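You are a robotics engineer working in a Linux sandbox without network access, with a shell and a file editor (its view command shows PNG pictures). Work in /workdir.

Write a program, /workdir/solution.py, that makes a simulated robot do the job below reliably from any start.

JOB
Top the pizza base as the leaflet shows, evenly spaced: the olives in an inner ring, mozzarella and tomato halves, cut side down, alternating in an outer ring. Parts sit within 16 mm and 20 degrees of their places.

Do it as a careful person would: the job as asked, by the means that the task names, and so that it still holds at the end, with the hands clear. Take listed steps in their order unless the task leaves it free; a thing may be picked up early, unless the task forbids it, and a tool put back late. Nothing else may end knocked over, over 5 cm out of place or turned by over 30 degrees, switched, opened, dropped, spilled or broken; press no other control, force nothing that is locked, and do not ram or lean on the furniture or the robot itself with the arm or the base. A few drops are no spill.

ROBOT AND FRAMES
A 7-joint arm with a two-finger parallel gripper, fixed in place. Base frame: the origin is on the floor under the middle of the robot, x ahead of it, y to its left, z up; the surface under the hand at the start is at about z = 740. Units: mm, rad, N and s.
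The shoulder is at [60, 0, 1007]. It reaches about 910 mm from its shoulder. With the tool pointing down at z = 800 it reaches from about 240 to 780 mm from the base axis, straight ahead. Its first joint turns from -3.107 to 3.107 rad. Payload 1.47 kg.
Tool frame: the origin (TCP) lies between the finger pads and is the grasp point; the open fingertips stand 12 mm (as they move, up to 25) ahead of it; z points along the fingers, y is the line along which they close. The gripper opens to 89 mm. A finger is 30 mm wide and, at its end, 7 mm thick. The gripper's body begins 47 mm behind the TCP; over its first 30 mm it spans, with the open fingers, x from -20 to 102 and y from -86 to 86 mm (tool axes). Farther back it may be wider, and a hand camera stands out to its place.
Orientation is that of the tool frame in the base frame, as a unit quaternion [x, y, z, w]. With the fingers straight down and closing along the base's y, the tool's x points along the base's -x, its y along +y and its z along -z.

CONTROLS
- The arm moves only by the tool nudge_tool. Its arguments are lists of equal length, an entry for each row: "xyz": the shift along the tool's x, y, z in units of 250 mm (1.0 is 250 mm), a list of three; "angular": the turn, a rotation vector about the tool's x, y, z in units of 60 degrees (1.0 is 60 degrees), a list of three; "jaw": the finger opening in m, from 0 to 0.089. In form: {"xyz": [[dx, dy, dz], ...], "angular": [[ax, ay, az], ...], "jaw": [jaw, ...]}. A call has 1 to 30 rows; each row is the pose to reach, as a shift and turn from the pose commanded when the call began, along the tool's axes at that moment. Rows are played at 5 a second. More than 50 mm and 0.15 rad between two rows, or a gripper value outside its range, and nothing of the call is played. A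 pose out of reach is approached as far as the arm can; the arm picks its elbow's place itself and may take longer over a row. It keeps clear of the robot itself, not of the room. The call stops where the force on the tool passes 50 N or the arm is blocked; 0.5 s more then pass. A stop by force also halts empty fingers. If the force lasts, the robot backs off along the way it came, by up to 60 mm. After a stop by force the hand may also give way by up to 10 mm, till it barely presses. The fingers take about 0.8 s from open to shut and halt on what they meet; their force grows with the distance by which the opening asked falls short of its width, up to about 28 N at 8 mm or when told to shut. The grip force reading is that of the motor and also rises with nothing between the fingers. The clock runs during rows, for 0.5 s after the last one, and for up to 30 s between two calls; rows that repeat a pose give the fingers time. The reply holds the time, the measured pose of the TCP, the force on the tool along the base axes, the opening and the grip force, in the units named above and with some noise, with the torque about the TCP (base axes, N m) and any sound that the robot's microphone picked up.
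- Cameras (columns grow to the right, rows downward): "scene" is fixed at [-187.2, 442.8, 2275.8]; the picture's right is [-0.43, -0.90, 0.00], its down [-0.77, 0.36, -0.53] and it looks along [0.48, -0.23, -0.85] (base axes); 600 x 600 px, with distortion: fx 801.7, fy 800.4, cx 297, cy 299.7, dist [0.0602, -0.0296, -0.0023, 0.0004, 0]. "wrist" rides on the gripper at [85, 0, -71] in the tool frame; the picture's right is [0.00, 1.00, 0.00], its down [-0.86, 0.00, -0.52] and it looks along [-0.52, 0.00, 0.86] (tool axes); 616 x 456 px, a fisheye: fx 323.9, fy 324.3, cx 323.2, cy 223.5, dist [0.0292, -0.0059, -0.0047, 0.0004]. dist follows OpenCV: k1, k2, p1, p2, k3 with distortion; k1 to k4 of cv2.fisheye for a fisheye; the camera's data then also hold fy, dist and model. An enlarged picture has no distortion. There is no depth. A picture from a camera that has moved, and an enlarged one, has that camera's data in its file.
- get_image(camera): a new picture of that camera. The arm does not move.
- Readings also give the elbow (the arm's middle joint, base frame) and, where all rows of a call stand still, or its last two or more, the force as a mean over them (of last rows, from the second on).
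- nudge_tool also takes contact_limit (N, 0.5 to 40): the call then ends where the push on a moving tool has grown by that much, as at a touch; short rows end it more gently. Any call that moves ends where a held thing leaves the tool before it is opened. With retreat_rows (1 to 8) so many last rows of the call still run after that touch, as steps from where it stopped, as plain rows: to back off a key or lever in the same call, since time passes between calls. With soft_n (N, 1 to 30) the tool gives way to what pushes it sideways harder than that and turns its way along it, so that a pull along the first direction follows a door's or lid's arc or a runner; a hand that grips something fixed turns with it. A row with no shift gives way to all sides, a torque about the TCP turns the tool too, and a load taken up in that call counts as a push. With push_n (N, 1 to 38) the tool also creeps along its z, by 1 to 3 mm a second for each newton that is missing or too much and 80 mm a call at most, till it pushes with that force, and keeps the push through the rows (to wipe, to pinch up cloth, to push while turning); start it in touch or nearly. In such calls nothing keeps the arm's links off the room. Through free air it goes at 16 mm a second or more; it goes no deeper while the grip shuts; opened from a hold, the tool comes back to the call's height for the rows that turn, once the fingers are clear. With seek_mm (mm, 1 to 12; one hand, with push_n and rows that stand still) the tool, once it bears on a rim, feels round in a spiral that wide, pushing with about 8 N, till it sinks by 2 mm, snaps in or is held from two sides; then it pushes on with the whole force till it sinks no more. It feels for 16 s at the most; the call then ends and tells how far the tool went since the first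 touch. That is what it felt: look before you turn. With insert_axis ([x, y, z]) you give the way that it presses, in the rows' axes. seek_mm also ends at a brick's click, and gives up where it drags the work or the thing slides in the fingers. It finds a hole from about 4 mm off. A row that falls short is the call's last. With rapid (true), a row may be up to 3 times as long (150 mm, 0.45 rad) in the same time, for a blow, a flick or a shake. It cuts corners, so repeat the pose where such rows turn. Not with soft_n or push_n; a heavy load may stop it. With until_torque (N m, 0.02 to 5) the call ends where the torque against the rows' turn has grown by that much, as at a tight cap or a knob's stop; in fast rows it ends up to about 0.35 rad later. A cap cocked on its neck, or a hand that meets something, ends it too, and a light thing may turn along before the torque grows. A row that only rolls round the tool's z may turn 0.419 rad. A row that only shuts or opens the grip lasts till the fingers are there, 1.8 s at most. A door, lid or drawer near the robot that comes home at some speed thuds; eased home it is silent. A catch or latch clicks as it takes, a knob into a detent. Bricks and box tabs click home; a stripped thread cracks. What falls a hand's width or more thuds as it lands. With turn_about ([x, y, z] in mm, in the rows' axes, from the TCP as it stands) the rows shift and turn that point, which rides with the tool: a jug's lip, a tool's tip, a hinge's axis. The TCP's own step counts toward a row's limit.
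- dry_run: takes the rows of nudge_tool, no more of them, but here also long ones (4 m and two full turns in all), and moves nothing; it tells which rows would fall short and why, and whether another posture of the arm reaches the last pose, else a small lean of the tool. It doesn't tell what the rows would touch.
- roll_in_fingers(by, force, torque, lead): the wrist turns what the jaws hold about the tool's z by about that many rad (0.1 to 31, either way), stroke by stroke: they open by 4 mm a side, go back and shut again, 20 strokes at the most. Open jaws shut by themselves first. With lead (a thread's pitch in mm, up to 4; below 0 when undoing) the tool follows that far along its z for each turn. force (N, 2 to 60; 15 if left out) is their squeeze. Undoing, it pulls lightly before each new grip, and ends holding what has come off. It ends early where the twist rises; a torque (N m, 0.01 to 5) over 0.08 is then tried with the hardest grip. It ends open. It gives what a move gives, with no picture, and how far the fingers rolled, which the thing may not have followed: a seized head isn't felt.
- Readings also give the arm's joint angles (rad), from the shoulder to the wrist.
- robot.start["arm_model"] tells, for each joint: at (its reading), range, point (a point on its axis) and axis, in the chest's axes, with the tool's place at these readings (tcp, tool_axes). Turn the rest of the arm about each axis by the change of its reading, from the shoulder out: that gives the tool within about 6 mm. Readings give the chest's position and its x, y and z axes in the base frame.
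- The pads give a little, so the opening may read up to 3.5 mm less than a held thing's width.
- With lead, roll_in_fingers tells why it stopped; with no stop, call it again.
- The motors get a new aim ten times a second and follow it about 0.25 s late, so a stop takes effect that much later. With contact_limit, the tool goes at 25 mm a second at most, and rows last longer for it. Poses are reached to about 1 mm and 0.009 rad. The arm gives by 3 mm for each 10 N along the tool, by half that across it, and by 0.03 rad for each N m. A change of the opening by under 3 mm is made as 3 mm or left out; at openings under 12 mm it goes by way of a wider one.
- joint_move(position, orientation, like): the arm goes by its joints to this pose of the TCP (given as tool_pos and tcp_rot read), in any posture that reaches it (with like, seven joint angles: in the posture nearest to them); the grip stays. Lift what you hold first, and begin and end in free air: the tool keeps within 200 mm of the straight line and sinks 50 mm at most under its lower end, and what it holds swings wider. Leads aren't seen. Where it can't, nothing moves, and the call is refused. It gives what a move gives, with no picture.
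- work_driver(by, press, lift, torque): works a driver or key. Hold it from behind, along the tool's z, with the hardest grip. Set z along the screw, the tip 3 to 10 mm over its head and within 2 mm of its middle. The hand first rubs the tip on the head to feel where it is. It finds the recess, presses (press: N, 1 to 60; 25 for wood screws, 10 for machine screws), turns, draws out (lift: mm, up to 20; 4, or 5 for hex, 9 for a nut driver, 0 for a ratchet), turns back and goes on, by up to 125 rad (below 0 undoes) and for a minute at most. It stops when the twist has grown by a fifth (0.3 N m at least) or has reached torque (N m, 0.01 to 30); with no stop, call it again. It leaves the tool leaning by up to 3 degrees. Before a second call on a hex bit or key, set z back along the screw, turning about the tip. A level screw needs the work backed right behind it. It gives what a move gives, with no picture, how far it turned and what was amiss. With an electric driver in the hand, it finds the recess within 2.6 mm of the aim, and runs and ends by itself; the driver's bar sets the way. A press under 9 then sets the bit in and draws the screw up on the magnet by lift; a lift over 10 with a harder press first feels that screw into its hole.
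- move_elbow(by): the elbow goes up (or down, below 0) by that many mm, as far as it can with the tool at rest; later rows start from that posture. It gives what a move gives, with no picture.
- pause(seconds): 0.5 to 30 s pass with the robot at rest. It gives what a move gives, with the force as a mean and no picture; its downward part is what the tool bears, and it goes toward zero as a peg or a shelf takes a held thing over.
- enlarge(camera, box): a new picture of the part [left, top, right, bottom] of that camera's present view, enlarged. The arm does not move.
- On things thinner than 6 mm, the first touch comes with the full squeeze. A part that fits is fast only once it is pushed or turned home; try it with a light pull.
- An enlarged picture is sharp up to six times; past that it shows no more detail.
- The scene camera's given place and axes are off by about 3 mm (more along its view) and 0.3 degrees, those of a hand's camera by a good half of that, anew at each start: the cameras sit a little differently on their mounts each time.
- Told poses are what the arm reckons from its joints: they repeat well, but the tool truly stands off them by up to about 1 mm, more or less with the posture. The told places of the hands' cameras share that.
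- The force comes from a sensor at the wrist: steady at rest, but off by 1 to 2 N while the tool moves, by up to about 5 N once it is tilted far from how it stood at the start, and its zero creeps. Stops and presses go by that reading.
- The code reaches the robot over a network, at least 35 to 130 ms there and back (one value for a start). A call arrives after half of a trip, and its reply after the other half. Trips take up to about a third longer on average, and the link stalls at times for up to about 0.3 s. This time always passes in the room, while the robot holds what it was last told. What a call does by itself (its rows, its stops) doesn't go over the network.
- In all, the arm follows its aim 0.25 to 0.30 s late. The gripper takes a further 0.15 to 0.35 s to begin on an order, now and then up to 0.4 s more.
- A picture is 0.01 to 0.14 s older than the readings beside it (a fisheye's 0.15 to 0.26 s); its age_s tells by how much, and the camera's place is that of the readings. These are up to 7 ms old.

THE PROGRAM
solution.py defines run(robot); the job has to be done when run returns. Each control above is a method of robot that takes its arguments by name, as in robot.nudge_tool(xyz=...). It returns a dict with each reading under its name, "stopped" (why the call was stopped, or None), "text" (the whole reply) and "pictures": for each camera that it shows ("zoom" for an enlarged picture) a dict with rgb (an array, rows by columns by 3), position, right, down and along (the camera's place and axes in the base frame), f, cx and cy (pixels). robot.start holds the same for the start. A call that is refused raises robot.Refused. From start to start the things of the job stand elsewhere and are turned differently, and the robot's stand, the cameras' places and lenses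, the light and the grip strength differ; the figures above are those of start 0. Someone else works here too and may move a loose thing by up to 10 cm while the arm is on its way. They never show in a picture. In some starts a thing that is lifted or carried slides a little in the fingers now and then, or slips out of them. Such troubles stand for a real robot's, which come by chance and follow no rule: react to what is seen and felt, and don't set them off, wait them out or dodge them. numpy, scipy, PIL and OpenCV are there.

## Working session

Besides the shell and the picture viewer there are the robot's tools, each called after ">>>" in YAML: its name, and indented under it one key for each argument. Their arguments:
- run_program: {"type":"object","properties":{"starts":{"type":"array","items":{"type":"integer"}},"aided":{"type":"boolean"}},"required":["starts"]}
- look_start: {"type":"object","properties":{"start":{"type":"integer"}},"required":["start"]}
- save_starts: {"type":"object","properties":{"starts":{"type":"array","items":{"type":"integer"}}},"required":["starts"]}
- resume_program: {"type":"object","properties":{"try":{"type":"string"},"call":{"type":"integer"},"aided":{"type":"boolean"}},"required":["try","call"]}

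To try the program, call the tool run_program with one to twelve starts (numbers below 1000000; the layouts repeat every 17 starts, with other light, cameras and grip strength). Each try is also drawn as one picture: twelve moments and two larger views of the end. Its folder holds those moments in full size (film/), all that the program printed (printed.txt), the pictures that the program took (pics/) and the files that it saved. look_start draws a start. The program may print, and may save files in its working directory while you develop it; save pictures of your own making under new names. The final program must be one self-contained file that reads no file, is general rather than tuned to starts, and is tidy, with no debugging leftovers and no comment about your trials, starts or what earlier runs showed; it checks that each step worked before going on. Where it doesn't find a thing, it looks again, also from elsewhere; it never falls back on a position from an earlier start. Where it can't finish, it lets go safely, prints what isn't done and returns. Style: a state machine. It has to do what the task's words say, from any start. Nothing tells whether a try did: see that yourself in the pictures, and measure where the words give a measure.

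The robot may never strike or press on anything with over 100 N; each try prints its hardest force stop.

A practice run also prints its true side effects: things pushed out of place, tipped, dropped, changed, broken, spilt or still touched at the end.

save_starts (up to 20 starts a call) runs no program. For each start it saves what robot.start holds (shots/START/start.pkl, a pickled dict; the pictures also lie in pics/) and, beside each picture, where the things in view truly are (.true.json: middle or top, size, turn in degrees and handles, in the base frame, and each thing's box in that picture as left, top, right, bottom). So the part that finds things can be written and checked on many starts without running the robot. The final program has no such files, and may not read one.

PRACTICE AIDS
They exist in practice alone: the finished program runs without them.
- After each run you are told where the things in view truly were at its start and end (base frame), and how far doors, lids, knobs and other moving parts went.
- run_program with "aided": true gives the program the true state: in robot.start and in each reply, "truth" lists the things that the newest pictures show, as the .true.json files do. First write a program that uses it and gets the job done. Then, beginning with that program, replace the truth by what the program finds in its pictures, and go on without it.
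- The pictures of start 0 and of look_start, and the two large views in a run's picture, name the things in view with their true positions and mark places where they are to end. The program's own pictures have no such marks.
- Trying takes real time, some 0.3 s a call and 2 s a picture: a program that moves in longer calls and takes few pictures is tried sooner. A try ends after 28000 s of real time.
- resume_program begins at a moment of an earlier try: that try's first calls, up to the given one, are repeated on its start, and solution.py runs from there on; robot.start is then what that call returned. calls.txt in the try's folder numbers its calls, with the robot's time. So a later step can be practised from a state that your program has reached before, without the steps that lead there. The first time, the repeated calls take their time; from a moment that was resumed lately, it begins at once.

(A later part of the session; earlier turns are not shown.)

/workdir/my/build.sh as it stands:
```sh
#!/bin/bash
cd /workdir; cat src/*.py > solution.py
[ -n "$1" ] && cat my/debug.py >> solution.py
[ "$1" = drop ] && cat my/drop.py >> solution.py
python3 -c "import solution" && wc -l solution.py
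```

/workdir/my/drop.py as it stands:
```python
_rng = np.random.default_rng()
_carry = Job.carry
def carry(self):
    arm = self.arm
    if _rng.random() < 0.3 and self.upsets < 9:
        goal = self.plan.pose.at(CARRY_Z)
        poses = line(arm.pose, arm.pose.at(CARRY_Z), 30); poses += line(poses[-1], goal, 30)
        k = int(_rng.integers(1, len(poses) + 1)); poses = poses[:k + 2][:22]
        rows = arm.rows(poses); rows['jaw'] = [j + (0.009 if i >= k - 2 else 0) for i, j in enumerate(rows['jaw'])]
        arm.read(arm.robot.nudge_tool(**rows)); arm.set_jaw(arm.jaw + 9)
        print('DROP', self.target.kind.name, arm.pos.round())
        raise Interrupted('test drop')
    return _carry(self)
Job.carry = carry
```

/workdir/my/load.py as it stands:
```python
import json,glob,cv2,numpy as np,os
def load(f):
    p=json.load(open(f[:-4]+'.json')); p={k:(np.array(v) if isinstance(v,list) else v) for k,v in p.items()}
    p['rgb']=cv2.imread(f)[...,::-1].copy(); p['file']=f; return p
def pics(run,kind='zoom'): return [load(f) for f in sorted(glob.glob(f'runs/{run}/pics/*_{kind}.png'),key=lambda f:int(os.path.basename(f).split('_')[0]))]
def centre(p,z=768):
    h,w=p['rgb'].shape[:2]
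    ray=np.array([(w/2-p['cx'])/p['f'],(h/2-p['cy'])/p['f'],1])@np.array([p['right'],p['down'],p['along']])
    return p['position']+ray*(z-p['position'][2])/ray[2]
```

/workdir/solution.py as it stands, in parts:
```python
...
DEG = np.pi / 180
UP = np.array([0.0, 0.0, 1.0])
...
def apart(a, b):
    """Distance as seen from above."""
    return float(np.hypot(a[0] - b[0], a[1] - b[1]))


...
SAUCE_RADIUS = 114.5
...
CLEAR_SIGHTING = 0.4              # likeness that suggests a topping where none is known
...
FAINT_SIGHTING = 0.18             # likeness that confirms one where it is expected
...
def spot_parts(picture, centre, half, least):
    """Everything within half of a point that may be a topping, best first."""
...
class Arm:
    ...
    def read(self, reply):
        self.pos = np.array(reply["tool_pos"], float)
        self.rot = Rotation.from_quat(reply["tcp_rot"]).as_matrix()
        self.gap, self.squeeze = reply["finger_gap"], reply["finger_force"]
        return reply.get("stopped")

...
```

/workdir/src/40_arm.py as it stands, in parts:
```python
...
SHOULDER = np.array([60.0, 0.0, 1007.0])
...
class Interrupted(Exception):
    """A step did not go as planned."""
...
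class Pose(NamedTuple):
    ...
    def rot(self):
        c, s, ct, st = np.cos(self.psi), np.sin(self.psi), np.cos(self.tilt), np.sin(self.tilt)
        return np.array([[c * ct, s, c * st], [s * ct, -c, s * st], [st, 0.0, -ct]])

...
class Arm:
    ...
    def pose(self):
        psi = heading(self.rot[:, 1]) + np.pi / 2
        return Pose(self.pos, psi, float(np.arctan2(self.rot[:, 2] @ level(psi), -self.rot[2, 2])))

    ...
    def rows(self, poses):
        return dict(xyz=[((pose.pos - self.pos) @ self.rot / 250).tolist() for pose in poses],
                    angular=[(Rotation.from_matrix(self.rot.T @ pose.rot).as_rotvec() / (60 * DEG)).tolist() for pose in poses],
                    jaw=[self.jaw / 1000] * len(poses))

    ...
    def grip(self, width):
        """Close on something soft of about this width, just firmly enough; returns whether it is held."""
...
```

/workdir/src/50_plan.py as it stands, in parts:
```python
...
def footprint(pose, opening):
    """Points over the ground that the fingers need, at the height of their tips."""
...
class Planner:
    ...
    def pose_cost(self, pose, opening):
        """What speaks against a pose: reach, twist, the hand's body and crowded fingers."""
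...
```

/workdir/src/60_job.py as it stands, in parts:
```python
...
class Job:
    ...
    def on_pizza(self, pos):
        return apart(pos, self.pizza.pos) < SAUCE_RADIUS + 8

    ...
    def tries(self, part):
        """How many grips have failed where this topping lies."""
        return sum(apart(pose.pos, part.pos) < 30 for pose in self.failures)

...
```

```bash
cd /workdir; sed -n 420,860p solution.py
```

```text
        at = meet(eyes, start[2], pos)[0]
        best = start
        for step, sigma in ((10, 3.0), (6, 1.2), (3, 1.2)):
            changes = [turn(sign * step * DEG * axis) for axis in free_axes for sign in (1, -1)]
            changes += [np.eye(3) * (1 + sign * step / 500) for sign in (1, -1)]
            best = rate(at, best[1], sigma)
            for _ in range(8):
                other = max((rate(at, best[1] @ change, sigma) for change in changes), key=lambda r: r[0])
                if other[0] <= best[0] or abs(np.linalg.norm(other[1][0]) - 1.01) > 0.07:
                    break
                best = other
            at = meet(eyes, best[2], at)[0]
        return best

    trials = [rate(pos, 1.015 * axes, 3.0) for axes in trial_axes(kind)]
    if kind is TOMATO:            # where the cut faces up, it may be the cut that was sighted rather than the body
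        trials += [rate(pos + depth * axes[:, 2], 1.015 * axes, 3.0)
                   for axes in trial_axes(kind) if axes[2, 2] < -0.3 for depth in (4, 8)]
    starts = []
    for trial in sorted(trials, key=lambda r: -r[0]):
        if len(starts) < 5 and all(unit(trial[1][:, 2]) @ unit(other[1][:, 2]) < np.cos(35 * DEG) for other in starts):
            starts.append(trial)
    score, frame, rays = max(map(refine, starts), key=lambda r: r[0])
    if kind is MOZZARELLA and kind.lean(-unit(frame[:, 2])) < SLIGHT_LEAN:      # a ball sits as well on its other end
        score, frame, rays = refine(rate(pos, frame @ turn(np.pi * level(OVAL_AXIS)), 3.0))
    pos, miss = meet(eyes, rays, pos)
    return Part(kind, pos, float(score), settle(kind, unit(frame))) if miss < 4 and score > 0.45 else None


# ---------------------------------------------------------------- the pizza and its board

@dataclass
class Pizza:
    """The base: the middle of its sauce, and the heading that is the leaflet's right."""
    pos: np.ndarray
    yaw: float = 0.0

    def place(self, kind, index):
        """Where a topping belongs, and the heading that it should have there."""
        angle = self.yaw + kind.phase + index * 2 * np.pi / PER_RING
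        return self.pos + kind.ring * level(angle), angle


@dataclass
class Board:
    """The board under the pan and the trays. The leaflet stands behind it and leans away."""
    pos: np.ndarray
    back: np.ndarray
    half_depth: float
    half_length: float

    def point(self, back, left):
        return self.pos + back * self.back + left * np.cross(UP, self.back)

    def offsets(self, points):
        """How far points lie behind and to the left of its middle."""
        return (points - self.pos) @ self.back, (points - self.pos) @ np.cross(UP, self.back)

    def covers(self, points, margin=0.0):
        back, left = self.offsets(points)
        return (abs(back) < self.half_depth + margin) & (abs(left) < self.half_length + margin)

    def off_limits(self, points):
        """Whether points are near the leaflet, or so far past an end that a wall may be there."""
        back, left = self.offsets(points)
        return (back > self.half_depth + 5 + 0.35 * (points[..., 2] - COUNTER_Z)) | (abs(left) > self.half_length + 110)


def sauce_colour(rgb):
    red, yellow = tints(rgb)
    return red - np.maximum(yellow, 0)


def find_sauce(picture):
    """Rough middle of the pizza: the best disc of red within the arm's reach."""
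    pitch = 4
    grid = plan_grid(np.array([500.0, 0.0, SAUCE_Z]), 700, pitch)
    rgb, inside = sample(picture, grid, pitch)
    red = ((sauce_colour(rgb) > 0.3) & inside).astype(np.float32)
    r = np.hypot(*np.mgrid[-36:37, -36:37]) * pitch
    disc, surround = r < SAUCE_RADIUS, (r > SAUCE_RADIUS + 8) & (r < 144)
    fill = cv2.filter2D(red, -1, disc / disc.sum() - surround / surround.sum())
    best = np.unravel_index(fill.argmax(), fill.shape)
    return grid[best] if fill[best] > 0.4 else None


def find_board(picture, near):
    pitch = 4
    grid = plan_grid(np.array([near[0], near[1], BOARD_Z]), 640, pitch)
    rgb, inside = sample(picture, grid, pitch)
    red, yellow = tints(rgb)
    green = ndimage.binary_opening((yellow - 2 * red > 0.27) & (red < -0.07) & (rgb[..., 1] > 35) & inside)
    labels = ndimage.label(green)[0]
    large = np.flatnonzero(np.bincount(labels.ravel())[1:] * pitch ** 2 > 4000) + 1
    if not len(large):
        return None
    middle, size, angle = cv2.minAreaRect(grid[np.isin(labels, large)][:, :2].astype(np.float32))
    back = level(np.float64(angle + (90 if size[0] > size[1] else 0)) * DEG)
    return Board(np.array([*middle, BOARD_Z]), back * np.sign(back[0]), min(size) / 2, max(size) / 2)


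def sauce_rim(picture, centre):
    """Headings and radii about centre at which the sauce is seen to end."""
    angles, pitch = np.arange(360) * DEG, 0.25
    radii = SAUCE_RADIUS + np.arange(-20, 20, pitch)
    rgb, inside = sample(picture, centre + radii[None, :, None] * level(angles)[:, None], pitch)
    dough = rgb @ [-0.35, 1, -0.65] / (rgb.mean((1, 2))[:, None] + 20)     # above zero on dough, below on sauce
    rise = ndimage.gaussian_filter1d(dough, 3, 1, order=1)
    before, after = (np.roll(ndimage.uniform_filter1d(dough, 8, 1), shift, 1) for shift in (16, -12))
    rise *= (before < -0.01) & (after > 0.03) & inside & (abs(radii - SAUCE_RADIUS) < 15)
    seen = rise.max(1) > 0.006
    return angles[seen], radii[rise.argmax(1)][seen]


def robust_fit(design, values):
    """Least squares that ignores outliers: coefficients and residuals."""
    weights = np.ones(len(values))
    for spread in (8, 4, 2, 1, 1, 0.5, 0.5):
        coefficients = np.linalg.lstsq(design * weights[:, None], values * weights, rcond=None)[0]
        residuals = values - design @ coefficients
        weights = 1 / (1 + (residuals / spread) ** 2)
    return coefficients, residuals


def sauce_waves(angles):
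    return sum(size * np.cos(count * angles + phase * DEG) for count, size, phase in SAUCE_WAVES)


def fit_pizza(picture, guess):
    """The pizza's middle and heading from the whole rim of its sauce, seen from above."""
    centre = guess
    for _ in range(4):
        angles, radii = sauce_rim(picture, centre)
        if len(angles) < 120:
            return None
        design = np.column_stack([np.ones(len(angles)), level(angles)[:, :2], level(2 * angles)[:, :2]])
        centre = centre + np.append(robust_fit(design[:, :3], radii)[0][1:], 0)
    yaws = np.arange(360) * DEG
    misfit = [np.minimum(abs(robust_fit(design, radii - sauce_waves(angles - yaw))[1]), 1.5).mean() for yaw in yaws]
    return Pizza(centre, float(yaws[np.argmin(misfit)])) if min(misfit) < 0.45 else None


def still_there(picture, pizza):
    """Whether the visible part of the sauce's rim lies where it did."""
    angles, radii = sauce_rim(picture, pizza.pos)
    if len(angles) < 70:
        return False
    design = np.column_stack([np.ones(len(angles)), level(angles)[:, :2]])
    fit, residuals = robust_fit(design, radii - SAUCE_RADIUS - sauce_waves(angles - pizza.yaw))
    # A rim that looks too large is nearer to the camera than was thought, rather than elsewhere.
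    shift = fit[1:] - fit[0] / SAUCE_RADIUS * (pizza.pos - picture["position"])[:2]
    return np.mean(abs(residuals) < 1.5) > 0.65 and np.linalg.norm(shift) < 8


class Clutter:
    """Sharp edges around a topping in a picture from above: rims, steps and neighbours."""
    HALF, PITCH = 50, 0.5

    def __init__(self, picture, part):
        grid = plan_grid(part.pos, self.HALF, self.PITCH)
        self.corner = grid[0, 0]
        bright = np.log(sample(picture, grid, self.PITCH)[0] + 12)
        sharp = np.linalg.norm(blur(bright, 1) - blur(bright, 3), axis=-1)
        own = np.zeros(sharp.shape, np.uint8)
        cv2.fillConvexPoly(own, cv2.convexHull(self.cells(part.body)[:, ::-1].astype(np.int32)), 1)
        self.map = blur(ramp(sharp, 0.03, 0.1) * (ndimage.distance_transform_edt(1 - own) > 4 / self.PITCH), 2)

    def cells(self, points):
        return np.clip(np.round((points - self.corner)[:, :2] / self.PITCH), 0, 2 * self.HALF / self.PITCH).astype(int)

    def under(self, points):
        return self.map[tuple(self.cells(points).T)].mean()


# ---------------------------------------------------------------- the arm

SHOULDER = np.array([60.0, 0.0, 1007.0])
EASY_POSTURE = [0.0, 0.0, 0.0, 1.5, 0.0, 1.3, 0.0]
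CARRY_Z = TOP_Z + 44              # the TCP travels at this height or above
LOOK_TILT = 22 * DEG              # points the hand camera nearly straight down
FINGER_HALF_WIDTH, FINGER_THICKNESS = 15.0, 7.0
WIDE_OPEN = 88.0                  # keeps the fingers out of the hand camera's view
PINCH = 3.2                       # closing by this much too far holds soft food without harming it
HOLDING_FORCE = 1.0               # less than this on the fingers, and they are empty


class Interrupted(Exception):
    """A step did not go as planned."""


class FellShort(Interrupted):
    """The joints ran out of room."""


def finger_lead(opening):
    """How far the fingertips stand ahead of the TCP."""
    return float(np.interp(opening, (0, 20, 30, 40, 60, 89), (25, 26, 25.6, 24.8, 21.8, 12.5)))


class Pose(NamedTuple):
    """The tool points down with its camera's side toward psi, and then tips that way by tilt."""
    pos: np.ndarray
    psi: float
    tilt: float = 0.0

    @property
    def rot(self):
        c, s, ct, st = np.cos(self.psi), np.sin(self.psi), np.cos(self.tilt), np.sin(self.tilt)
        return np.array([[c * ct, s, c * st], [s * ct, -c, s * st], [st, 0.0, -ct]])

    @property
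    def twist(self):
        """The last joint's turn, roughly; it can't pass through half a turn."""
        return wrap(self.psi - heading(self.pos))

    @property
    def stretch(self):
        """Distance from the shoulder to the wrist."""
        along = self.rot[:, 2]
        flange = self.pos - 247 * along - SHOULDER
        return np.hypot(flange @ along, np.linalg.norm(np.cross(flange, along)) - 76)

    def place(self, points):
        """Points of the tool frame, in the base frame."""
        return self.pos + points @ self.rot.T

    def at(self, z):
        return self._replace(pos=at_height(self.pos, z))

    def raised(self, by):
        return self.at(self.pos[2] + by)


def line(start, end, step=45.0, lever=320.0):
    """Poses from one to another that keep off the base and within the last joint's range; a rad counts as lever mm."""
    psi, last_psi = (heading(pose.pos) + pose.twist for pose in (start, end))
    count = int(max(np.linalg.norm(end.pos - start.pos), lever * np.hypot(last_psi - psi, end.tilt - start.tilt)) / step) + 1
    nearest = min(280, apart(start.pos, UP), apart(end.pos, UP))
    poses = []
    for share in np.arange(1, count + 1) / count:
        pos = start.pos + share * (end.pos - start.pos)
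        pos[:2] *= max(1, nearest / apart(pos, UP))
        poses.append(Pose(pos, psi + share * (last_psi - psi), start.tilt + share * (end.tilt - start.tilt)))
    return poses


class Arm:
    """The robot's controls, in terms of poses in the base frame."""

    def __init__(self, robot):
        self.robot = robot
        self.read(robot.pause(seconds=0.5))
        self.jaw = WIDE_OPEN
        self.lens = robot.get_image(camera="wrist")["pictures"]["wrist"]
        self.gains = white_balance(self.lens)
        self.eye = (self.lens["position"] - self.pos) @ self.rot
        self.eye_axes = {axis: self.lens[axis] @ self.rot for axis in ("right", "down", "along")}

    def read(self, reply):
        self.pos = np.array(reply["tool_pos"], float)
        self.rot = Rotation.from_quat(reply["tcp_rot"]).as_matrix()
        self.gap, self.squeeze = reply["finger_gap"], reply["finger_force"]
        return reply.get("stopped")

    @property
    def pose(self):
        psi = heading(self.rot[:, 1]) + np.pi / 2
        return Pose(self.pos, psi, float(np.arctan2(self.rot[:, 2] @ level(psi), -self.rot[2, 2])))

    @property
    def holding(self):
        return self.squeeze > HOLDING_FORCE

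    def rows(self, poses):
        return dict(xyz=[((pose.pos - self.pos) @ self.rot / 250).tolist() for pose in poses],
                    angular=[(Rotation.from_matrix(self.rot.T @ pose.rot).as_rotvec() / (60 * DEG)).tolist() for pose in poses],
                    jaw=[self.jaw / 1000] * len(poses))

    def follow(self, poses, **guard):
        """Go through poses; returns why the arm stopped early, if it did."""
        for first in range(0, len(poses), 22):
            stopped = self.read(self.robot.nudge_tool(**self.rows(poses[first:first + 22]), **guard))
            if stopped:
                return stopped
        return None

    def move(self, *goals, step=45.0):
        """Go through free air, in straight lines."""
        poses = [self.pose]
        for goal in goals:
            poses += line(poses[-1], goal, step)
        stopped = self.follow(poses[1:] + poses[-1:])
        if stopped:
            raise Interrupted(stopped)
        if np.linalg.norm(self.pos - goals[-1].pos) > 12 or np.trace(self.rot.T @ goals[-1].rot) < 1 + 2 * np.cos(4 * DEG):
            raise FellShort("the arm fell short of its goal")

    def travel(self, goal, step=45.0):
        """Go to a pose, rising clear of the toppings first, and by way of an easy posture if need be."""
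        rise = [self.pose.at(CARRY_Z)] if self.pos[2] < CARRY_Z - 5 else []
        try:
            self.move(*rise, goal, step=step)
        except FellShort:
            self.unwind()
            self.move(goal, step=step)

    def sink(self, goal, step, force):
        """Go slowly until something is felt; returns whether something was."""
        return bool(self.follow(line(self.pose, goal, step), contact_limit=force))

    def can_visit(self, *goals):
        poses = [self.pose]
        for goal in goals:
            poses += line(poses[-1], goal, 150, 210)
        return "would fall short" not in self.robot.dry_run(**self.rows(poses[1:31]))

    def set_jaw(self, opening):
        self.jaw = opening
        self.read(self.robot.nudge_tool(xyz=[[0, 0, 0]] * 3, angular=[[0, 0, 0]] * 3, jaw=[opening / 1000] * 3))

    def grip(self, width):
        """Close on something soft of about this width, just firmly enough; returns whether it is held."""
        self.set_jaw(width - PINCH)
        if self.holding and self.squeeze < 2.5:
            width = self.gap
            self.set_jaw(width + 4)                                 # the jaws make no small changes
            self.set_jaw(width - PINCH)
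        return self.holding

    def let_go(self, opening):
        """Open no wider than there is room for, and rise clear."""
        self.set_jaw(opening)
        self.move(self.pose.at(max(self.pos[2], CARRY_Z)), step=12)
        self.jaw = WIDE_OPEN

    def unwind(self):
        """Rise, and bring the joints to a posture with room to turn either way."""
        if self.pos[2] < 940:
            self.follow(line(self.pose, self.pose.at(950)))
        ready = Pose(np.array([420.0, 0.0, 980.0]), 0.0)
        self.read(self.robot.joint_move(position=ready.pos.tolist(), like=EASY_POSTURE,
                                        orientation=Rotation.from_matrix(ready.rot).as_quat().tolist()))

    def balanced(self, picture):
        return dict(picture, rgb=picture["rgb"] * self.gains)

    def picture(self):
        return self.balanced(self.robot.get_image(camera="wrist")["pictures"]["wrist"])

    def enlarge(self, point, half):
        """An enlarged picture of what lies within half of a point."""
        lens = dict(self.lens, position=self.pos + self.rot @ self.eye,
                    **{axis: self.rot @ v for axis, v in self.eye_axes.items()})
        middle = project(lens, point)
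        reach = half * lens["f"] / np.linalg.norm(point - lens["position"])
        box = np.clip([middle - reach, middle + reach], 0, lens["rgb"].shape[1::-1]).round().astype(int)
        if min(box[1] - box[0]) < 24:
            return self.picture()
        return self.balanced(self.robot.enlarge(camera="wrist", box=box.ravel().tolist())["pictures"]["zoom"])

    def hover(self, point, height, back=0.0, left=0.0):
        """Bring the hand camera over a point, or beside that, as nearly as the arm can."""
        psi = heading(point) + (np.pi / 2 if apart(point, UP) < 480 else 0)
        aim = Pose(point + height * UP - back * level(psi) + left * level(psi + np.pi / 2), psi, LOOK_TILT)
        pos = aim.place(-self.eye)
        outward, reach, z = level(heading(pos)), max(apart(pos, UP), 255), max(pos[2], CARRY_Z)
        while reach > 400 and aim._replace(pos=reach * outward + z * UP).stretch > 625:
            reach -= 10
        self.travel(aim._replace(pos=reach * outward + z * UP))

    def look(self, point, half, height, back=0.0, left=0.0):
        self.hover(point, height, back, left)
        return self.enlarge(point, half)


# ---------------------------------------------------------------- planning grips

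TIP_GAP = 1.8                     # the fingertips stay this far above what a topping lies on
GOOD_DEPTH = 7.0                  # they need go no farther than this past its waist
LEAST_DEPTH = -6.0                # if something stops them, a grip this far short of it may still hold
FALLS_FLAT = 42 * DEG             # let go with less lean, it settles the right way up
PROPPED = 65 * DEG                # a half that keeps a smaller lean has something under its cut
TILT_RANGE = (-38 * DEG, 63 * DEG)                                  # with these the hand clears a bare counter
HAND_CORNERS = np.array([[102, 35, -62], [102, -35, -62], [-22, 55, -47], [-22, -55, -47], [-50, 0, -150.0]])


@dataclass
class Grip:
    """A way to take a topping."""
    part: Part
    pose: Pose
    width: float
    margin: float                 # room between each finger and the topping on the way down
    slack: float                  # room under the fingertips
    cost: float = 0.0

    @property
    def opening(self):
        return self.width + 2 * self.margin

    @property
    def depth(self):
        return finger_lead(self.width) - self.held(self.part.waist)[2]

    @property
    def touch(self):
        """The pose in which the open fingertips should meet what is under them."""
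        tilt = self.pose.tilt
        return self.pose.raised(lowest_tip(self.width, tilt) - lowest_tip(self.opening, tilt) - self.slack)

    def held(self, points):
        """Points of the topping, in the tool frame."""
        return (points - self.pose.pos) @ self.pose.rot

    def set_down(self, spot, psi, tilt):
        """The pose in which the hand first meets the ground with the topping over spot, and how far that then drops."""
        rot = Pose(spot, psi, tilt).rot
        part_foot = (self.held(self.part.body) @ rot[2]).min()
        foot = min(part_foot, lowest_tip(self.width, tilt))
        return Pose(at_height(spot - rot @ self.held(self.part.pos), spot[2] - foot), psi, tilt), part_foot - foot


class Plan(NamedTuple):
    """A grip, and where the topping is let go: over spot, with the hand in this pose."""
    cost: float
    grip: Grip
    spot: np.ndarray
    pose: Pose

    def gripped_higher(self, by):
        """The plan that is left when the fingers can't go as deep as was meant."""
        grip = replace(self.grip, pose=self.grip.pose.raised(by))
        grip.width *= np.cos(np.arcsin(np.clip(grip.depth / grip.part.kind.radius, -0.7, 0)))
        return self._replace(grip=grip, pose=grip.set_down(self.spot, self.pose.psi, self.pose.tilt)[0])


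def lowest_tip(opening, tilt):
    """Height of the lowest corner of a fingertip, from the TCP."""
    return -finger_lead(opening) * np.cos(tilt) - FINGER_HALF_WIDTH * abs(np.sin(tilt))
```

```bash
cd /workdir; sed -n 860,1297p solution.py
```

```text
def footprint(pose, opening):
    """Points over the ground that the fingers need, at the height of their tips."""
    rise = 18 * np.tan(pose.tilt)
    along = np.linspace(-FINGER_HALF_WIDTH - 1 - max(rise, 0), FINGER_HALF_WIDTH + 1 - min(rise, 0), 13)
    across = np.linspace(-1, 1, 21) * (opening / 2 + FINGER_THICKNESS + 1)
    tips = pose.place(UP * finger_lead(opening))
    return (tips + along[:, None, None] * level(pose.psi) + across[:, None] * pose.rot[:, 1]).reshape(-1, 3)


class Planner:
    """Weighs the ways to take one topping and to put it down, among the things around it."""

    def __init__(self, board, pizza, others, failures):
        self.board, self.pizza, self.failures = board, pizza, failures
        self.others = np.array([[*part.pos[:2], part.kind.radius] for part in others]).reshape(-1, 3)

    def room(self, points):
        """For each point, the distance to the nearest other topping as seen from above."""
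        gaps = np.linalg.norm(points[:, None, :2] - self.others[:, :2], axis=-1) - self.others[:, 2]
        return gaps.min(1, initial=200.0)

    def pose_cost(self, pose, opening):
        """What speaks against a pose: reach, twist, the hand's body and crowded fingers."""
        corners = pose.place(HAND_CORNERS)
        crowded = self.board.covers(corners, 15) | (self.room(corners) < 40)
        if (pose.stretch > 640 or abs(pose.twist) > 152 * DEG or self.board.off_limits(corners).any()
                or np.any(corners[:, 2] < np.where(crowded, TOP_Z + 4, COUNTER_Z + 10))):
            return np.inf
        return (max(pose.stretch - 620, 0) / 3 + abs(pose.twist) ** 2 / 3 + abs(pose.tilt) / (10 * DEG)
                + max(7 - self.room(footprint(pose, opening)).min(), 0) ** 2 / 4)

    def setbacks(self, pose):
        """How much a pose is like those in which a grip has failed."""
        return sum((abs(other.rot[:, 1] @ pose.rot[:, 1]) > 0.94)
                   * (1 + int(other.rot[:, 2] @ pose.rot[:, 2] > 0.99) + int(apart(other.pos, pose.pos) < 3))
                   for other in self.failures if apart(other.pos, pose.pos) < 30)

    def grips(self, part, clutter):
        """Usable grips on a topping, best first."""
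        kind, axis, body, waist = part.kind, part.axes[:, 2], part.body, part.waist
        floors = np.array([UP, axis] if kind is TOMATO and part.lean < PROPPED else [UP]).T
        psis = heading(axis) + np.arange(0, 360, 90 if kind.lies and not part.tipped else 15) * DEG
        tilts = np.array((-38, -26, -13, 0, 13, 26, 39) if part.tipped else (-22, -11, 0, 9, 18, 27)) * DEG
        found = []
        for psi, tilt, shift, margin in product(psis, tilts, (-8, -4, 0, 4, 8), (5.0, 3.0)):
            rot = Pose(waist, psi, tilt).rot
            skew = abs(axis @ rot[:, 1])
            if skew > 0.27 and (part.tipped or skew < 0.9):
                continue
            width = np.ptp(body @ rot[:, 1]) if kind.lies else 2 * kind.radius
            span = FINGER_HALF_WIDTH, width / 2 + margin + FINGER_THICKNESS, 0
            tips = waist + (np.multiply(list(product((-1, 1), (-1, 1), (0,))), span) - (shift, 0, 0)) @ rot.T
            room, descent = (tips @ floors).min(0) - (body @ floors).min(0), np.maximum(-rot[:, 2] @ floors, 0.1)
            depth = min(GOOD_DEPTH, *(room - TIP_GAP) / descent)
            if depth < (-1 if part.tipped else 2):
                continue
            pose = Pose(waist - rot @ (shift, 0, finger_lead(width) - depth), psi, tilt)
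            grip = Grip(part, pose, width, margin, min((room - depth * descent) / floors[2]))
            grip.cost = (self.pose_cost(pose, grip.opening) + 60 * clutter.under(footprint(pose, grip.opening))
                         + (GOOD_DEPTH - depth) ** 2 / 2 + (shift / 6) ** 2 + 1.5 * (5 - margin) + 8 * skew
                         + 6 * self.setbacks(pose))
            if np.isfinite(grip.cost):
                found.append(grip)
        return sorted(found, key=lambda grip: grip.cost)

    def onto_pizza(self, places, grip):
        """Plans that put a topping which sits right on one of these places, if nothing else lies there."""
        part = grip.part
        for spot, outward in places:
            if self.room(spot[None])[0] < part.kind.radius + 2:
                continue
            matching = grip.pose.psi + outward - part.yaw
            if part.kind.lies:
                choices = [(matching, 0)]
            elif part.kind.oval:
                choices = [(matching + k * np.pi / 2, 12 * (k % 2)) for k in range(4)]
            else:
                choices = [(outward + k * np.pi / 2, 0) for k in range(4)]
            for psi, cost in choices:
                pose = grip.set_down(spot, psi, grip.pose.tilt)[0]
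                opening = grip.width + 5
                over_crust = np.linalg.norm((footprint(pose, opening) - self.pizza.pos)[:, :2], axis=1).max() - SAUCE_RADIUS
                cost += self.pose_cost(pose, opening) + max(over_crust + 2, 0) + abs(pose.twist - grip.pose.twist) / 2
                if apart(part.pos, spot) > 25:
                    cost += 3
                yield Plan(grip.cost + cost, grip, spot, pose)

    def bare_spot(self):
        """A place on the counter in front of the board, and a heading, that leave room to tip the hand."""
        def rate(choice):
            spot, psi = choice
            lane = spot + np.linspace(-300, 120, 15)[:, None] * level(psi)
            return (min(self.room(lane).min(), 70) + min(self.room(spot[None])[0], 90)
                    + min(apart(spot, self.pizza.pos) - PAN_RADIUS, 60) - abs(spot[1]) / 20 + np.sin(psi))

        left = heading(self.board.back) + np.pi / 2
        return max(((at_height(self.board.point(-self.board.half_depth - 85, offset), COUNTER_Z), psi)
                    for offset in range(-240, 241, 40) for psi in (left, left - np.pi)), key=rate)

    def onto_counter(self, spot, psi, grip):
        """Plans that put a topping on the bare counter, turned as far toward upright as the hand can."""
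        axis = grip.part.axes[:, 2] @ grip.pose.rot
        for tilt in np.linspace(*TILT_RANGE, 21):
            pose, drop = grip.set_down(spot, psi, tilt)
            lean = grip.part.kind.lean(pose.rot @ axis) / DEG
            if lean < FALLS_FLAT / DEG:
                cost = lean / 4 + drop / 2
            else:
                cost = 40 + abs(lean - grip.part.kind.fallback / DEG) + 3 * drop
            yield Plan(grip.cost + cost + abs(tilt) / (15 * DEG), grip, spot, pose)


def best_plans(grips, complete, count=16):
    """The cheapest plans that complete(grip) offers, one for each way to hold the hand."""
    plans = []
    for grip in grips:
        if len(plans) >= count and grip.cost > plans[count - 1].cost:
            break
        rivals = [plan for plan in plans if plan.grip.pose[1:] == grip.pose[1:]]
        best = min([*rivals, *complete(grip)], key=lambda plan: plan.cost, default=None)
        if best and np.isfinite(best.cost):
            plans = [plan for plan in plans if plan.grip.pose[1:] != grip.pose[1:]]
            plans = sorted([*plans, best], key=lambda plan: plan.cost)
    return plans[:count]


# ---------------------------------------------------------------- the job

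MOST_PICKS, MOST_TRIES, MOST_UPSETS, MOST_VAIN_SWEEPS = 100, 20, 25, 4


class Job:
    """The state machine. Each state is a method that returns the next one, or None at the end."""

    def __init__(self, robot):
        self.arm = Arm(robot)
        self.board = self.pizza = None
        self.loose = []           # toppings seen, but not yet checked to be in their places
        self.placed = {}          # (kind, index of the place) -> the topping checked there
        self.target = self.plan = None
        self.origin = None        # while a topping is carried, the pose in which it was taken
        self.reviewed = False     # no topping has been handled since the last look at the whole pizza
        self.step = STEPS[0]
        self.abandoned = set()    # kinds of which no more can be found or taken
        self.misses = []          # sightings that came to nothing
        self.failures = []        # poses in which a grip failed
        self.height_errors = []   # felt minus seen height, for each topping taken
        self.picks = self.upsets = self.vain_sweeps = self.corrections = 0

    def run(self):
        state = self.begin
        while state:
            try:
                state = state()
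            except (Interrupted, self.arm.robot.Refused) as trouble:
                print(f"{state.__name__}: {trouble}")
                self.upsets += 1
                state = self.recover if self.upsets <= MOST_UPSETS + 3 else None
        missing = [f"{len(self.free_places(kind))} x {kind.name}" for kind in STEPS if self.free_places(kind)]
        print("Not done: " + ", ".join(missing) + " not in place." if missing else "The pizza is topped.")

    # ------------------------------------------------------------ states that look

    def begin(self):
        self.arm.unwind()
        return self.locate

    def locate(self):
        """Find the pizza and its board from high above, trying other viewpoints if need be."""
        arm = self.arm
        for y in (0.0, 250.0, -250.0):
            arm.hover(np.array([560.0 - 40 * (self.upsets % 3), y, FOOD_Z]), 400)
            middle = find_sauce(arm.picture())
            if middle is not None:
                arm.hover(middle, 420)
                board = find_board(arm.picture(), middle)
                if board:
                    self.pizza, self.board = Pizza(middle), board
                    return self.survey
        raise Interrupted("no pizza in sight")

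    def survey(self):
        """Sweep the board and the counter before it for loose toppings; after a vain sweep, from other places."""
        half, height = (135, 300) if self.vain_sweeps < 2 else (210, 360)
        back, left = ((20, 0), (70, 50), (40, -50))[self.vain_sweeps % 3]
        seen = []
        for row, way in ((60, 1), (-185, -1)):
            for column in way * np.linspace(-1, 1, 4) * (self.board.half_length - 100):
                middle = at_height(self.board.point(row, column), FOOD_Z)
                picture = self.arm.look(middle, half + 25, height, back, left)
                seen += spot_parts(picture, middle, half, LIKELY_SIGHTING if self.vain_sweeps else CLEAR_SIGHTING)
        self.loose = [part for part in thin_out(seen) if self.is_news(part)
                      and not self.board.off_limits(at_height(part.pos, COUNTER_Z))]
        return self.review

    def review(self):
        """Look at the whole pizza from above: where it lies, and whether what was placed is still there."""
        self.pizza, picture = self.measure_pizza()
        seen = [part for part in spot_parts(picture, self.pizza.pos + 10 * UP, 130, FAINT_SIGHTING) if self.on_pizza(part.pos)]
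        strays = [part for part in seen if part.score > CLEAR_SIGHTING or apart(part.pos, self.pizza.pos) < SAUCE_RADIUS - 6]
        for key, part in list(self.placed.items()):
            if not (any(part.matches(other, 5) for other in seen) and self.place_of(part, LOOSE_FIT) == key):
                del self.placed[key]
                strays.append(Part(part.kind, part.pos, 0.0))
        self.loose = [part for part in self.loose if not self.on_pizza(part.pos)]
        self.loose += [part for part in thin_out(strays) if self.is_news(part)]
        self.reviewed = True
        return self.choose

    def choose(self):
        """Decide which topping comes next. Strays on the pizza go first, and a step ends with a review."""
        open_steps = [kind for kind in STEPS if self.free_places(kind) and kind not in self.abandoned]
        step = open_steps[0] if open_steps else STEPS[-1]
        if (step is not self.step or not open_steps) and not self.reviewed:
            return self.review
        self.step = step
        strays = [part for part in self.loose if self.on_pizza(part.pos)]
        if not (open_steps or strays):
            return self.finish
        wanted = (strays or [part for part in self.loose if part.kind is step]
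                  or [part for part in self.loose if part.kind.resembles(step) and part.axes is None])
        if not wanted:
            self.vain_sweeps += 1
            if self.vain_sweeps <= MOST_VAIN_SWEEPS:
                return self.locate
            self.abandoned.add(step)
            self.vain_sweeps = 0
            return self.choose
        # Far toppings leave the hand the least choice, so they go while there is most choice of places.
        self.target = max(wanted, key=lambda part: apart(part.pos, SHOULDER) + 3000 * min(part.score, 0.55) - 150 * self.tries(part))
        return self.inspect

    def inspect(self):
        """Measure the target from three sides; accept it where it is, or plan to move it."""
        self.loose = [part for part in self.loose if part is not self.target]
        guess = self.target.pos
        top = self.arm.look(guess, 75, 160)
        seen = spot_parts(top, guess, 65, LIKELY_SIGHTING)
        near = [part for part in seen if part.matches(self.target, 45) and not self.is_placed(part)]
        part = None
        if near:
            sighting = min(near, key=lambda other: apart(other.pos, guess) - 40 * other.score)
            part = fit_part([top] + [self.arm.look(sighting.pos, 40, 155, 30, left) for left in (-120, 120)], sighting)
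        if not part:
            self.misses.append(self.target)
            self.reviewed = self.reviewed and not self.on_pizza(self.target.pos)
            return self.choose
        clutter = Clutter(top, part)
        part.pos = part.pos + self.height_error * UP
        self.target = part
        self.loose = [other for other in self.loose if not other.matches(part, 18)]
        key = self.place_of(part, CLOSE_FIT if self.corrections < 2 else LOOSE_FIT)
        if key and key not in self.placed:
            self.placed[key] = part
            self.corrections = self.vain_sweeps = 0
            return self.choose
        if part.kind is not self.step and not self.on_pizza(part.pos):
            self.loose.append(part)
            return self.choose
        if self.picks >= MOST_PICKS:
            return self.finish
        neighbours = [other for other in seen if other.score > CLEAR_SIGHTING]
        self.plan = self.make_plan(part, clutter, neighbours) if self.tries(part) < MOST_TRIES else None
        if not self.plan:
            print(f"no way to take the {part.kind.name} at {part.pos.round()}")
            self.misses.append(part)
            return self.choose
        return self.pick

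    # ------------------------------------------------------------ states that handle

    def pick(self):
        """Make sure that the topping is still there, feel for the ground beside it, grip it and lift it."""
        arm, grip, part = self.arm, self.plan.grip, self.target
        self.picks += 1
        self.corrections += self.on_pizza(part.pos)
        self.reviewed = False
        arm.jaw = grip.opening
        arm.travel(grip.pose.at(CARRY_Z))
        seen = spot_parts(arm.enlarge(part.pos, 45), part.pos, 20, FAINT_SIGHTING)
        if self.tries(part) < 2 and not any(part.matches(other, 7) for other in seen):
            return self.retry("it is no longer where it was")
        felt = self.feel_ground(grip)
        if felt is None:                                            # it lies on top of something
            arm.move(grip.pose)
        elif felt < self.height_doubt:
            arm.move(grip.pose.raised(felt))
        else:                                                       # a rim or a neighbour stopped the fingers
            self.plan = self.plan.gripped_higher(felt + 1 - grip.slack)
            if self.plan.grip.depth < max(LEAST_DEPTH, -2 - self.tries(part)):
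                return self.retry("the fingers can't get down beside it")
            arm.move(self.plan.grip.pose)
        if not arm.grip(self.plan.grip.width):
            return self.retry("the fingers hold nothing")
        if felt is not None and abs(felt) < self.height_doubt and not part.tipped:
            self.height_errors.append(felt + self.height_error)
        self.origin = arm.pose
        arm.move(arm.pose.raised(10), step=5)
        return self.carry

    def carry(self):
        """Take the topping low across the board, and check the pizza before going down on it."""
        arm, goal = self.arm, self.plan.pose.at(CARRY_Z)
        arm.travel(goal, step=15 if self.target.tipped else 30)
        if arm.holding and self.on_pizza(self.plan.spot) and not still_there(arm.picture(), self.pizza):
            now = self.measure_pizza()[0]
            if apart(now.pos, self.pizza.pos) > 4 or abs(wrap(now.yaw - self.pizza.yaw)) > 3 * DEG:
                raise Interrupted("the pizza has moved")
            arm.travel(goal, step=30)
        if not arm.holding:
            raise Interrupted(f"the {self.target.kind.name} slipped out")
        return self.put_down

    def put_down(self):
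        """Set the topping down by feel and let go; it is then inspected where it has come to rest."""
        if not self.lower(self.plan.pose):
            raise Interrupted("something is in the way" if self.arm.holding else f"the {self.target.kind.name} slipped out")
        self.release()
        self.target = Part(self.target.kind, self.plan.spot + 10 * UP)
        return self.inspect

    def recover(self):
        """Put back what is still held, get clear, and start afresh from what can be seen."""
        arm = self.arm
        if self.origin:
            origin, self.origin = self.origin, arm.pose.at(COUNTER_Z + 25)      # here, should the way back fail too
            if arm.holding:
                arm.travel(origin.at(CARRY_Z), step=30)
                self.lower(origin)
            self.release()
        self.reviewed = False
        arm.unwind()
        arm.jaw = WIDE_OPEN
        return self.locate if self.upsets <= MOST_UPSETS else None

    def finish(self):
        self.arm.unwind()

    # ------------------------------------------------------------ pieces of states

    def measure_pizza(self):
        """The pizza as seen from right above it, and the picture that shows it."""
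        for height, back in ((310, 15), (340, 50), (280, 0)):
            picture = self.arm.look(self.pizza.pos, 150, height, back)
            pizza = fit_pizza(picture, self.pizza.pos)
            if pizza:
                return pizza, picture
        raise Interrupted("the pizza is not where it was")

    def feel_ground(self, grip):
        """Touch down with the fingertips: how much higher than expected that was, or None if they met nothing."""
        arm, touch = self.arm, grip.touch
        lowest = touch.at(grip.part.foot - lowest_tip(grip.opening, touch.tilt) - self.height_doubt - 5)
        if arm.sink(touch.raised(self.height_doubt + 1), 2.5, 3.0) or arm.sink(lowest, 0.8, 1.5):
            return arm.pos[2] - touch.pos[2]
        return None

    def lower(self, goal):
        """Lower what is held until it touches; returns whether that was at about the expected height."""
        if self.arm.sink(goal.raised(9), 3.0, 3.0):
            return False
        self.arm.sink(goal.raised(-7), 0.8, 1.5)
        return True

    def release(self):
        self.origin = None
        self.arm.let_go(self.plan.grip.width + 5)

    def retry(self, why):
        print(f"{self.target.kind.name}: {why}")
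        self.failures.append(self.plan.grip.pose)
        self.loose.append(self.target)
        self.arm.let_go(self.plan.grip.opening)
        return self.choose

    def make_plan(self, part, clutter, neighbours):
        """The best plan that the arm can follow: onto the pizza if the topping is ready for it, else onto the counter."""
        known = thin_out([*self.placed.values(), *neighbours])
        known += [other for other in self.loose if apart(other.pos, part.pos) > 70 and other.score > 0.5]
        others = [other for other in known if apart(other.pos, part.pos) > 12]
        planner = Planner(self.board, self.pizza, others, self.failures)
        grips = planner.grips(part, clutter)
        ways = [partial(planner.onto_counter, *planner.bare_spot())]
        if not part.tipped and STEPS.index(part.kind) <= STEPS.index(self.step):
            places = [self.pizza.place(part.kind, index) for index in self.free_places(part.kind)]
            ways.insert(0, partial(planner.onto_pizza, places))
        for way in ways:
            plans = best_plans(grips, way)
            if plans and not self.can_follow(plans[0]):
                self.arm.unwind()
            for plan in filter(self.can_follow, plans):
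                return plan
        return None

    def can_follow(self, plan):
        start, goal = plan.grip.pose, plan.pose
        return self.arm.can_visit(start.at(CARRY_Z), start, start.at(CARRY_Z), goal.at(CARRY_Z), goal)

    # ------------------------------------------------------------ bookkeeping

    @property
    def height_error(self):
        return float(np.median(self.height_errors[-3:])) if self.height_errors else 0.0

    @property
    def height_doubt(self):
        return 5.0 if self.height_errors else 8.0

    def on_pizza(self, pos):
        return apart(pos, self.pizza.pos) < SAUCE_RADIUS + 8

    def is_placed(self, part):
        return any(apart(part.pos, other.pos) < 12 for other in self.placed.values())

    def is_news(self, part):
        return not self.is_placed(part) and sum(part.matches(miss, 15) for miss in self.misses) < 3

    def tries(self, part):
        """How many grips have failed where this topping lies."""
        return sum(apart(pose.pos, part.pos) < 30 for pose in self.failures)

    def free_places(self, kind):
        return [index for index in range(PER_RING) if (kind, index) not in self.placed]

    def place_of(self, part, fit):
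        """The place in which a measured topping sits right, if any."""
        shift, angle = fit
        for index in range(PER_RING):
            spot, outward = self.pizza.place(part.kind, index)
            turned = part.kind.lies and abs(wrap(part.yaw - outward)) > angle
            if apart(part.pos, spot) < shift and not part.tipped and not turned:
                return part.kind, index
        return None


def run(robot):
    Job(robot).run()
```

```bash
cd /workdir; awk 'length>120 {print FILENAME": "FNR": "length}' src/*.py; python3 - <<'E'
import ast,re,collections
src=open('solution.py').read()
t=ast.parse(src)
names=collections.Counter(re.findall(r'[A-Za-z_]\w*',src))
for n in ast.walk(t):
    if isinstance(n,(ast.FunctionDef,ast.ClassDef)) and names[n.name]<2: print('unused def',n.name)
    if isinstance(n,ast.Name) and isinstance(n.ctx,ast.Store) and names[n.id]<2: print('unused name',n.id)
    if isinstance(n,ast.Attribute) and isinstance(n.ctx,ast.Store) and names[n.attr]<2: print('unused attr',n.attr)
    if isinstance(n,(ast.Import,ast.ImportFrom)):
        for a in n.names:
            nm=a.asname or a.name
            if names[nm]<2: print('unused import',nm)
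# unused locals
for f in ast.walk(t):
    if isinstance(f,ast.FunctionDef):
        st={n.id for n in ast.walk(f) if isinstance(n,ast.Name) and isinstance(n.ctx,ast.Store)}|{a.arg for a in f.args.args}
        ld={n.id for n in ast.walk(f) if isinstance(n,ast.Name) and isinstance(n.ctx,ast.Load)}
        u=st-ld-{'_','self'}
        if u: print(f.name,u)
E
ls; ls runs 2>/dev/null | tail; cat my/v_last.py; cat my/sum.sh
```

```text
src/40_arm.py: 65: 125
src/40_arm.py: 104: 128
src/40_arm.py: 123: 123
src/50_plan.py: 150: 124
src/60_job.py: 75: 127
src/60_job.py: 76: 125
src/60_job.py: 106: 133
src/60_job.py: 193: 124
src/60_job.py: 253: 122
unused def __post_init__
my
pics
runs
shots
solution.py
src
start0
025_start113
025_start116
025_start117
025_start118
026_start121
027_start102
027_start108
027_start109
027_start115
027_start138
import sys,glob,re; sys.path[:0]=['.','my']
from load import *
# usage: RUN:x,y,half ... -> nearest top zoom pictures, last one
ims=[]
for a in sys.argv[1:]:
    run,rest=a.split(':'); x,y,size=map(float,rest.split(','))
    fs=sorted(glob.glob(f'runs/{run}/pics/*_zoom.png'),key=lambda f:int(os.path.basename(f).split('_')[0]))
    for f in fs[::-1]:
        p=json.load(open(f[:-4]+'.json'))
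        if np.hypot(p['position'][0]-x,p['position'][1]-y)<30 and abs(p['position'][2]-768-size)<40:
            ims.append(cv2.resize(cv2.imread(f),(500,500))); print(f); break
while len(ims)%3: ims.append(ims[0]*0)
cv2.imwrite('my/m0.png',np.vstack([np.hstack(ims[i:i+3]) for i in range(0,len(ims),3)]))
#!/bin/bash
for d in /workdir/runs/$1_*; do f=$d/printed.txt; echo "== $(basename $d) picks $(grep -c '^\[pick' $f) drops $(grep -c DROP $f) maxsq $(grep -oE 'sq [0-9.]+' $f | sort -k2 -n | tail -1)"; grep -vE "^\s+(#|dry)|^\[|^    (errs|plan|fit|pizza|board)|^$|test drop|DROP" $f | cut -c1-90 | sed -E 's/ at \[.*//; s/row [0-9]+//' | sort | uniq -c; done
```

```bash
cd /workdir; python3 - <<'E'
import re
def sub(f,a,b):
    s=open(f).read(); assert s.count(a)==1,(f,a,s.count(a)); open(f,'w').write(s.replace(a,b))
sub('src/40_arm.py','''    count = int(max(np.linalg.norm(end.pos - start.pos), lever * np.hypot(last_psi - psi, end.tilt - start.tilt)) / step) + 1
''','''    length = max(np.linalg.norm(end.pos - start.pos), lever * np.hypot(last_psi - psi, end.tilt - start.tilt))
    count = int(length / step) + 1
''')
sub('src/40_arm.py','''        return dict(xyz=[((pose.pos - self.pos) @ self.rot / 250).tolist() for pose in poses],
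                    angular=[(Rotation.from_matrix(self.rot.T @ pose.rot).as_rotvec() / (60 * DEG)).tolist() for pose in poses],
                    jaw=[self.jaw / 1000] * len(poses))
''','''        shifts = np.array([(pose.pos - self.pos) @ self.rot for pose in poses])
        turns = np.array([Rotation.from_matrix(self.rot.T @ pose.rot).as_rotvec() for pose in poses])
        return dict(xyz=(shifts / 250).tolist(), angular=(turns / (60 * DEG)).tolist(),
                    jaw=[self.jaw / 1000] * len(poses))
''')
sub('src/40_arm.py','''        if np.linalg.norm(self.pos - goals[-1].pos) > 12 or np.trace(self.rot.T @ goals[-1].rot) < 1 + 2 * np.cos(4 * DEG):
''','''        askew = Rotation.from_matrix(self.rot.T @ goals[-1].rot).magnitude()
        if np.linalg.norm(self.pos - goals[-1].pos) > 12 or askew > 4 * DEG:
''')
sub('src/50_plan.py','''                over_crust = np.linalg.norm((footprint(pose, opening) - self.pizza.pos)[:, :2], axis=1).max() - SAUCE_RADIUS
                cost += self.pose_cost(pose, opening) + max(over_crust + 2, 0) + abs(pose.twist - grip.pose.twist) / 2
''','''                outermost = np.linalg.norm((footprint(pose, opening) - self.pizza.pos)[:, :2], axis=1).max()
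                over_crust = max(outermost + 2 - SAUCE_RADIUS, 0)
                cost += self.pose_cost(pose, opening) + over_crust + abs(pose.twist - grip.pose.twist) / 2
''')
sub('src/60_job.py','''        seen = [part for part in spot_parts(picture, self.pizza.pos + 10 * UP, 130, FAINT_SIGHTING) if self.on_pizza(part.pos)]
        strays = [part for part in seen if part.score > CLEAR_SIGHTING or apart(part.pos, self.pizza.pos) < SAUCE_RADIUS - 6]
''','''        middle = self.pizza.pos + 10 * UP
        seen = [part for part in spot_parts(picture, middle, 130, FAINT_SIGHTING) if self.on_pizza(part.pos)]
        strays = [part for part in seen if part.score > CLEAR_SIGHTING or apart(part.pos, middle) < SAUCE_RADIUS - 6]
''')
sub('src/60_job.py','''        # Far toppings leave the hand the least choice, so they go while there is most choice of places.
        self.target = max(wanted, key=lambda part: apart(part.pos, SHOULDER) + 3000 * min(part.score, 0.55) - 150 * self.tries(part))
''','''        self.target = max(wanted, key=self.priority)
''')
sub('src/60_job.py','''    def free_places(self, kind):
''','''    def priority(self, part):
        """Sure sightings go first, and of those the far ones, which leave the hand the least choice of places."""
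        return 3000 * min(part.score, 0.55) + apart(part.pos, SHOULDER) - 150 * self.tries(part)

    def free_places(self, kind):
''')
sub('src/60_job.py','''            raise Interrupted("something is in the way" if self.arm.holding else f"the {self.target.kind.name} slipped out")
''','''            name = self.target.kind.name
            raise Interrupted(f"something is under the {name}" if self.arm.holding else f"the {name} slipped out")
''')
sub('src/60_job.py','''        """The best plan that the arm can follow: onto the pizza if the topping is ready for it, else onto the counter."""
''','''        """The best plan that the arm can follow: onto the pizza if the topping is ready, else onto the counter."""
''')
E
my/build.sh; awk 'length>120' solution.py; ls runs/027_start102; tail -5 runs/027_start102/calls.txt; grep -n "def can_visit" -A6 solution.py
```

```text
1306 solution.py
calls.txt
film
film.png
fit_519.pkl
fit_624.pkl
fit_871.pkl
pics
printed.txt
solution.py
943 1517.4 s nudge_tool
944 1517.5 s enlarge
945 1520.8 s nudge_tool
946 1520.9 s enlarge
947 1524.7 s joint_move
733:    def can_visit(self, *goals):
734-        poses = [self.pose]
735-        for goal in goals:
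736-            poses += line(poses[-1], goal, 150, 210)
737-        return "would fall short" not in self.robot.dry_run(**self.rows(poses[1:31]))
738-
739-    def set_jaw(self, opening):
```

```bash
cd /workdir; grep -n "dry" my/debug.py; grep -h "dry" runs/027_*/printed.txt | cut -c1-220 | head -8
```

```text
16:            if name == 'dry_run' and 'would fall short' in r: print('      dry', r['text'][:300].replace('\n', ' | '))
      dry would fall short: row 8, 9 (row 8: joint 7 at its end (1 is at the shoulder); short by 29.0 mm and 1.222 rad; another posture of the arm reaches the last pose)
      dry would fall short: row 8, 9 (row 8: joint 7 at its end (1 is at the shoulder); short by 34.0 mm and 1.309 rad; another posture of the arm reaches the last pose)
      dry would fall short: row 6, 7, 8, 9, 10 (row 6: joint 2, 7 at its end (1 is at the shoulder); short by 2.0 mm and 0.716 rad; another posture of the arm reaches the last pose)
      dry would fall short: row 8, 9, 10 (row 8: joint 6, 7 at its end (1 is at the shoulder); short by 61.0 mm and 0.105 rad; another posture of the arm reaches the last pose)
```

```bash
cd /workdir; sed -n 1,30p my/debug.py; python3 - <<'E'
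f='src/40_arm.py';s=open(f).read()
a='self.robot.dry_run(**self.rows(poses[1:31]))\n'
assert s.count(a)==1
open(f,'w').write(s.replace(a,'self.robot.dry_run(**self.rows(poses[1:31]))["text"]\n'))
E
my/build.sh; python3 -c "
for s in range(200,217): print(s,s%17,end='; ')"
```

```text
# ==== development only
import time as _time, pickle as _pickle
_orig_run = run
class _Spy:
    def __init__(s, robot): s.r = robot; s.Refused = robot.Refused; s.start = robot.start; s.truth = robot.start.get('truth'); s.t = 0; s.n = 0; s.zooms = []
    def __getattr__(s, name):
        f = getattr(s.r, name)
        def call(**kw):
            r = f(**kw); s.n += 1
            if r.get('truth'): s.truth = r['truth']
            s.t = r.get('time_s', s.t)
            if name == 'nudge_tool' and ('contact_limit' in kw or not np.any(kw['xyz']) or r['stopped']):
                print('      #%d t=%.1f rows %d lim %s z=%.1f F=%s jaw %.1f gap %.1f sq %.1f %s' % (s.n, s.t, len(kw['jaw']), kw.get('contact_limit'), r['tool_pos'][2], r['ft_force'], kw['jaw'][-1] * 1000, r['finger_gap'], r['finger_force'], (r['stopped'] or '')[:110]))
            if name == 'dry_run' and 'would fall short' in r: print('      dry', r['text'][:300].replace('\n', ' | '))
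            if 'sound' in r.get('text', '') or 'heard' in r.get('text', ''): print('      SOUND', [l for l in r['text'].split('\n') if 'sound' in l or 'heard' in l])
            if 'joint angles' in r: s.q = r['joint angles']
            return r
        return call
def _near(part):
    T = [t for t in (_spy.truth or []) if part.kind.name.split()[0] in t['name']]
    if not T: return ''
    t = min(T, key=lambda t: apart(t.get('centre', t.get('middle')), part.pos)); c = np.array(t.get('centre', t.get('middle')))
    return 'err %s tilt %s yaw %s' % ((part.pos - c).round(1), t.get('tilt'), t['yaw']) if apart(c, part.pos) < 25 else ''
_fit = fit_part
_fits = []
def fit_part(pictures, guess):
    p = _fit(pictures, guess); kind = (p or guess).kind
    print('    fit', kind.name, None if p is None else '%s sc %.2f lean %.0f yaw %.0f foot %.1f %s' % (p.pos.round(1), p.score, p.lean / DEG, p.yaw / DEG, p.foot, _near(p)))
1306 solution.py
200 13; 201 14; 202 15; 203 16; 204 0; 205 1; 206 2; 207 3; 208 4; 209 5; 210 6; 211 7; 212 8; 213 9; 214 10; 215 11; 216 12; 
```

```bash
cd /workdir; python3 - <<'E'
f='src/40_arm.py';s=open(f).read()
a='self.robot.dry_run(**self.rows(poses[1:31]))["text"]\n'
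assert s.count(a)==1
open(f,'w').write(s.replace(a,'self.robot.dry_run(**self.rows(poses[1:31]))\n'))
E
my/build.sh; grep -rhi "fall short\|reach" runs/00*/printed.txt | cut -c1-200 | sort | uniq -c | sort -rn | head -8; grep -c "" solution.py; md5sum solution.py
```

```text
1306 solution.py
      1 {'stopped': None, 'text': 'would fall short: row 3 (row 3: joint 1 at its end (1 is at the shoulder); short by 244.0 mm and 0.0 rad; no clear posture reaches the last pose from here; it does with the 
      1 {'stopped': None, 'text': 'every row is in reach', 'every row is in reach': '', 'pictures': {}}
1306
1475dc285da77bcdd403d2b9aeb51d7e  solution.py
```

```bash
cd /workdir; python3 - <<'E'
f='src/40_arm.py';s=open(f).read()
a='self.robot.dry_run(**self.rows(poses[1:31]))\n'
assert s.count(a)==1
open(f,'w').write(s.replace(a,'self.robot.dry_run(**self.rows(poses[1:31]))["text"]\n'))
E
my/build.sh; md5sum solution.py; cp solution.py my/final_v1.py
```

```text
1306 solution.py
6d8b9b446c551b17aa902334f578e601  solution.py
```

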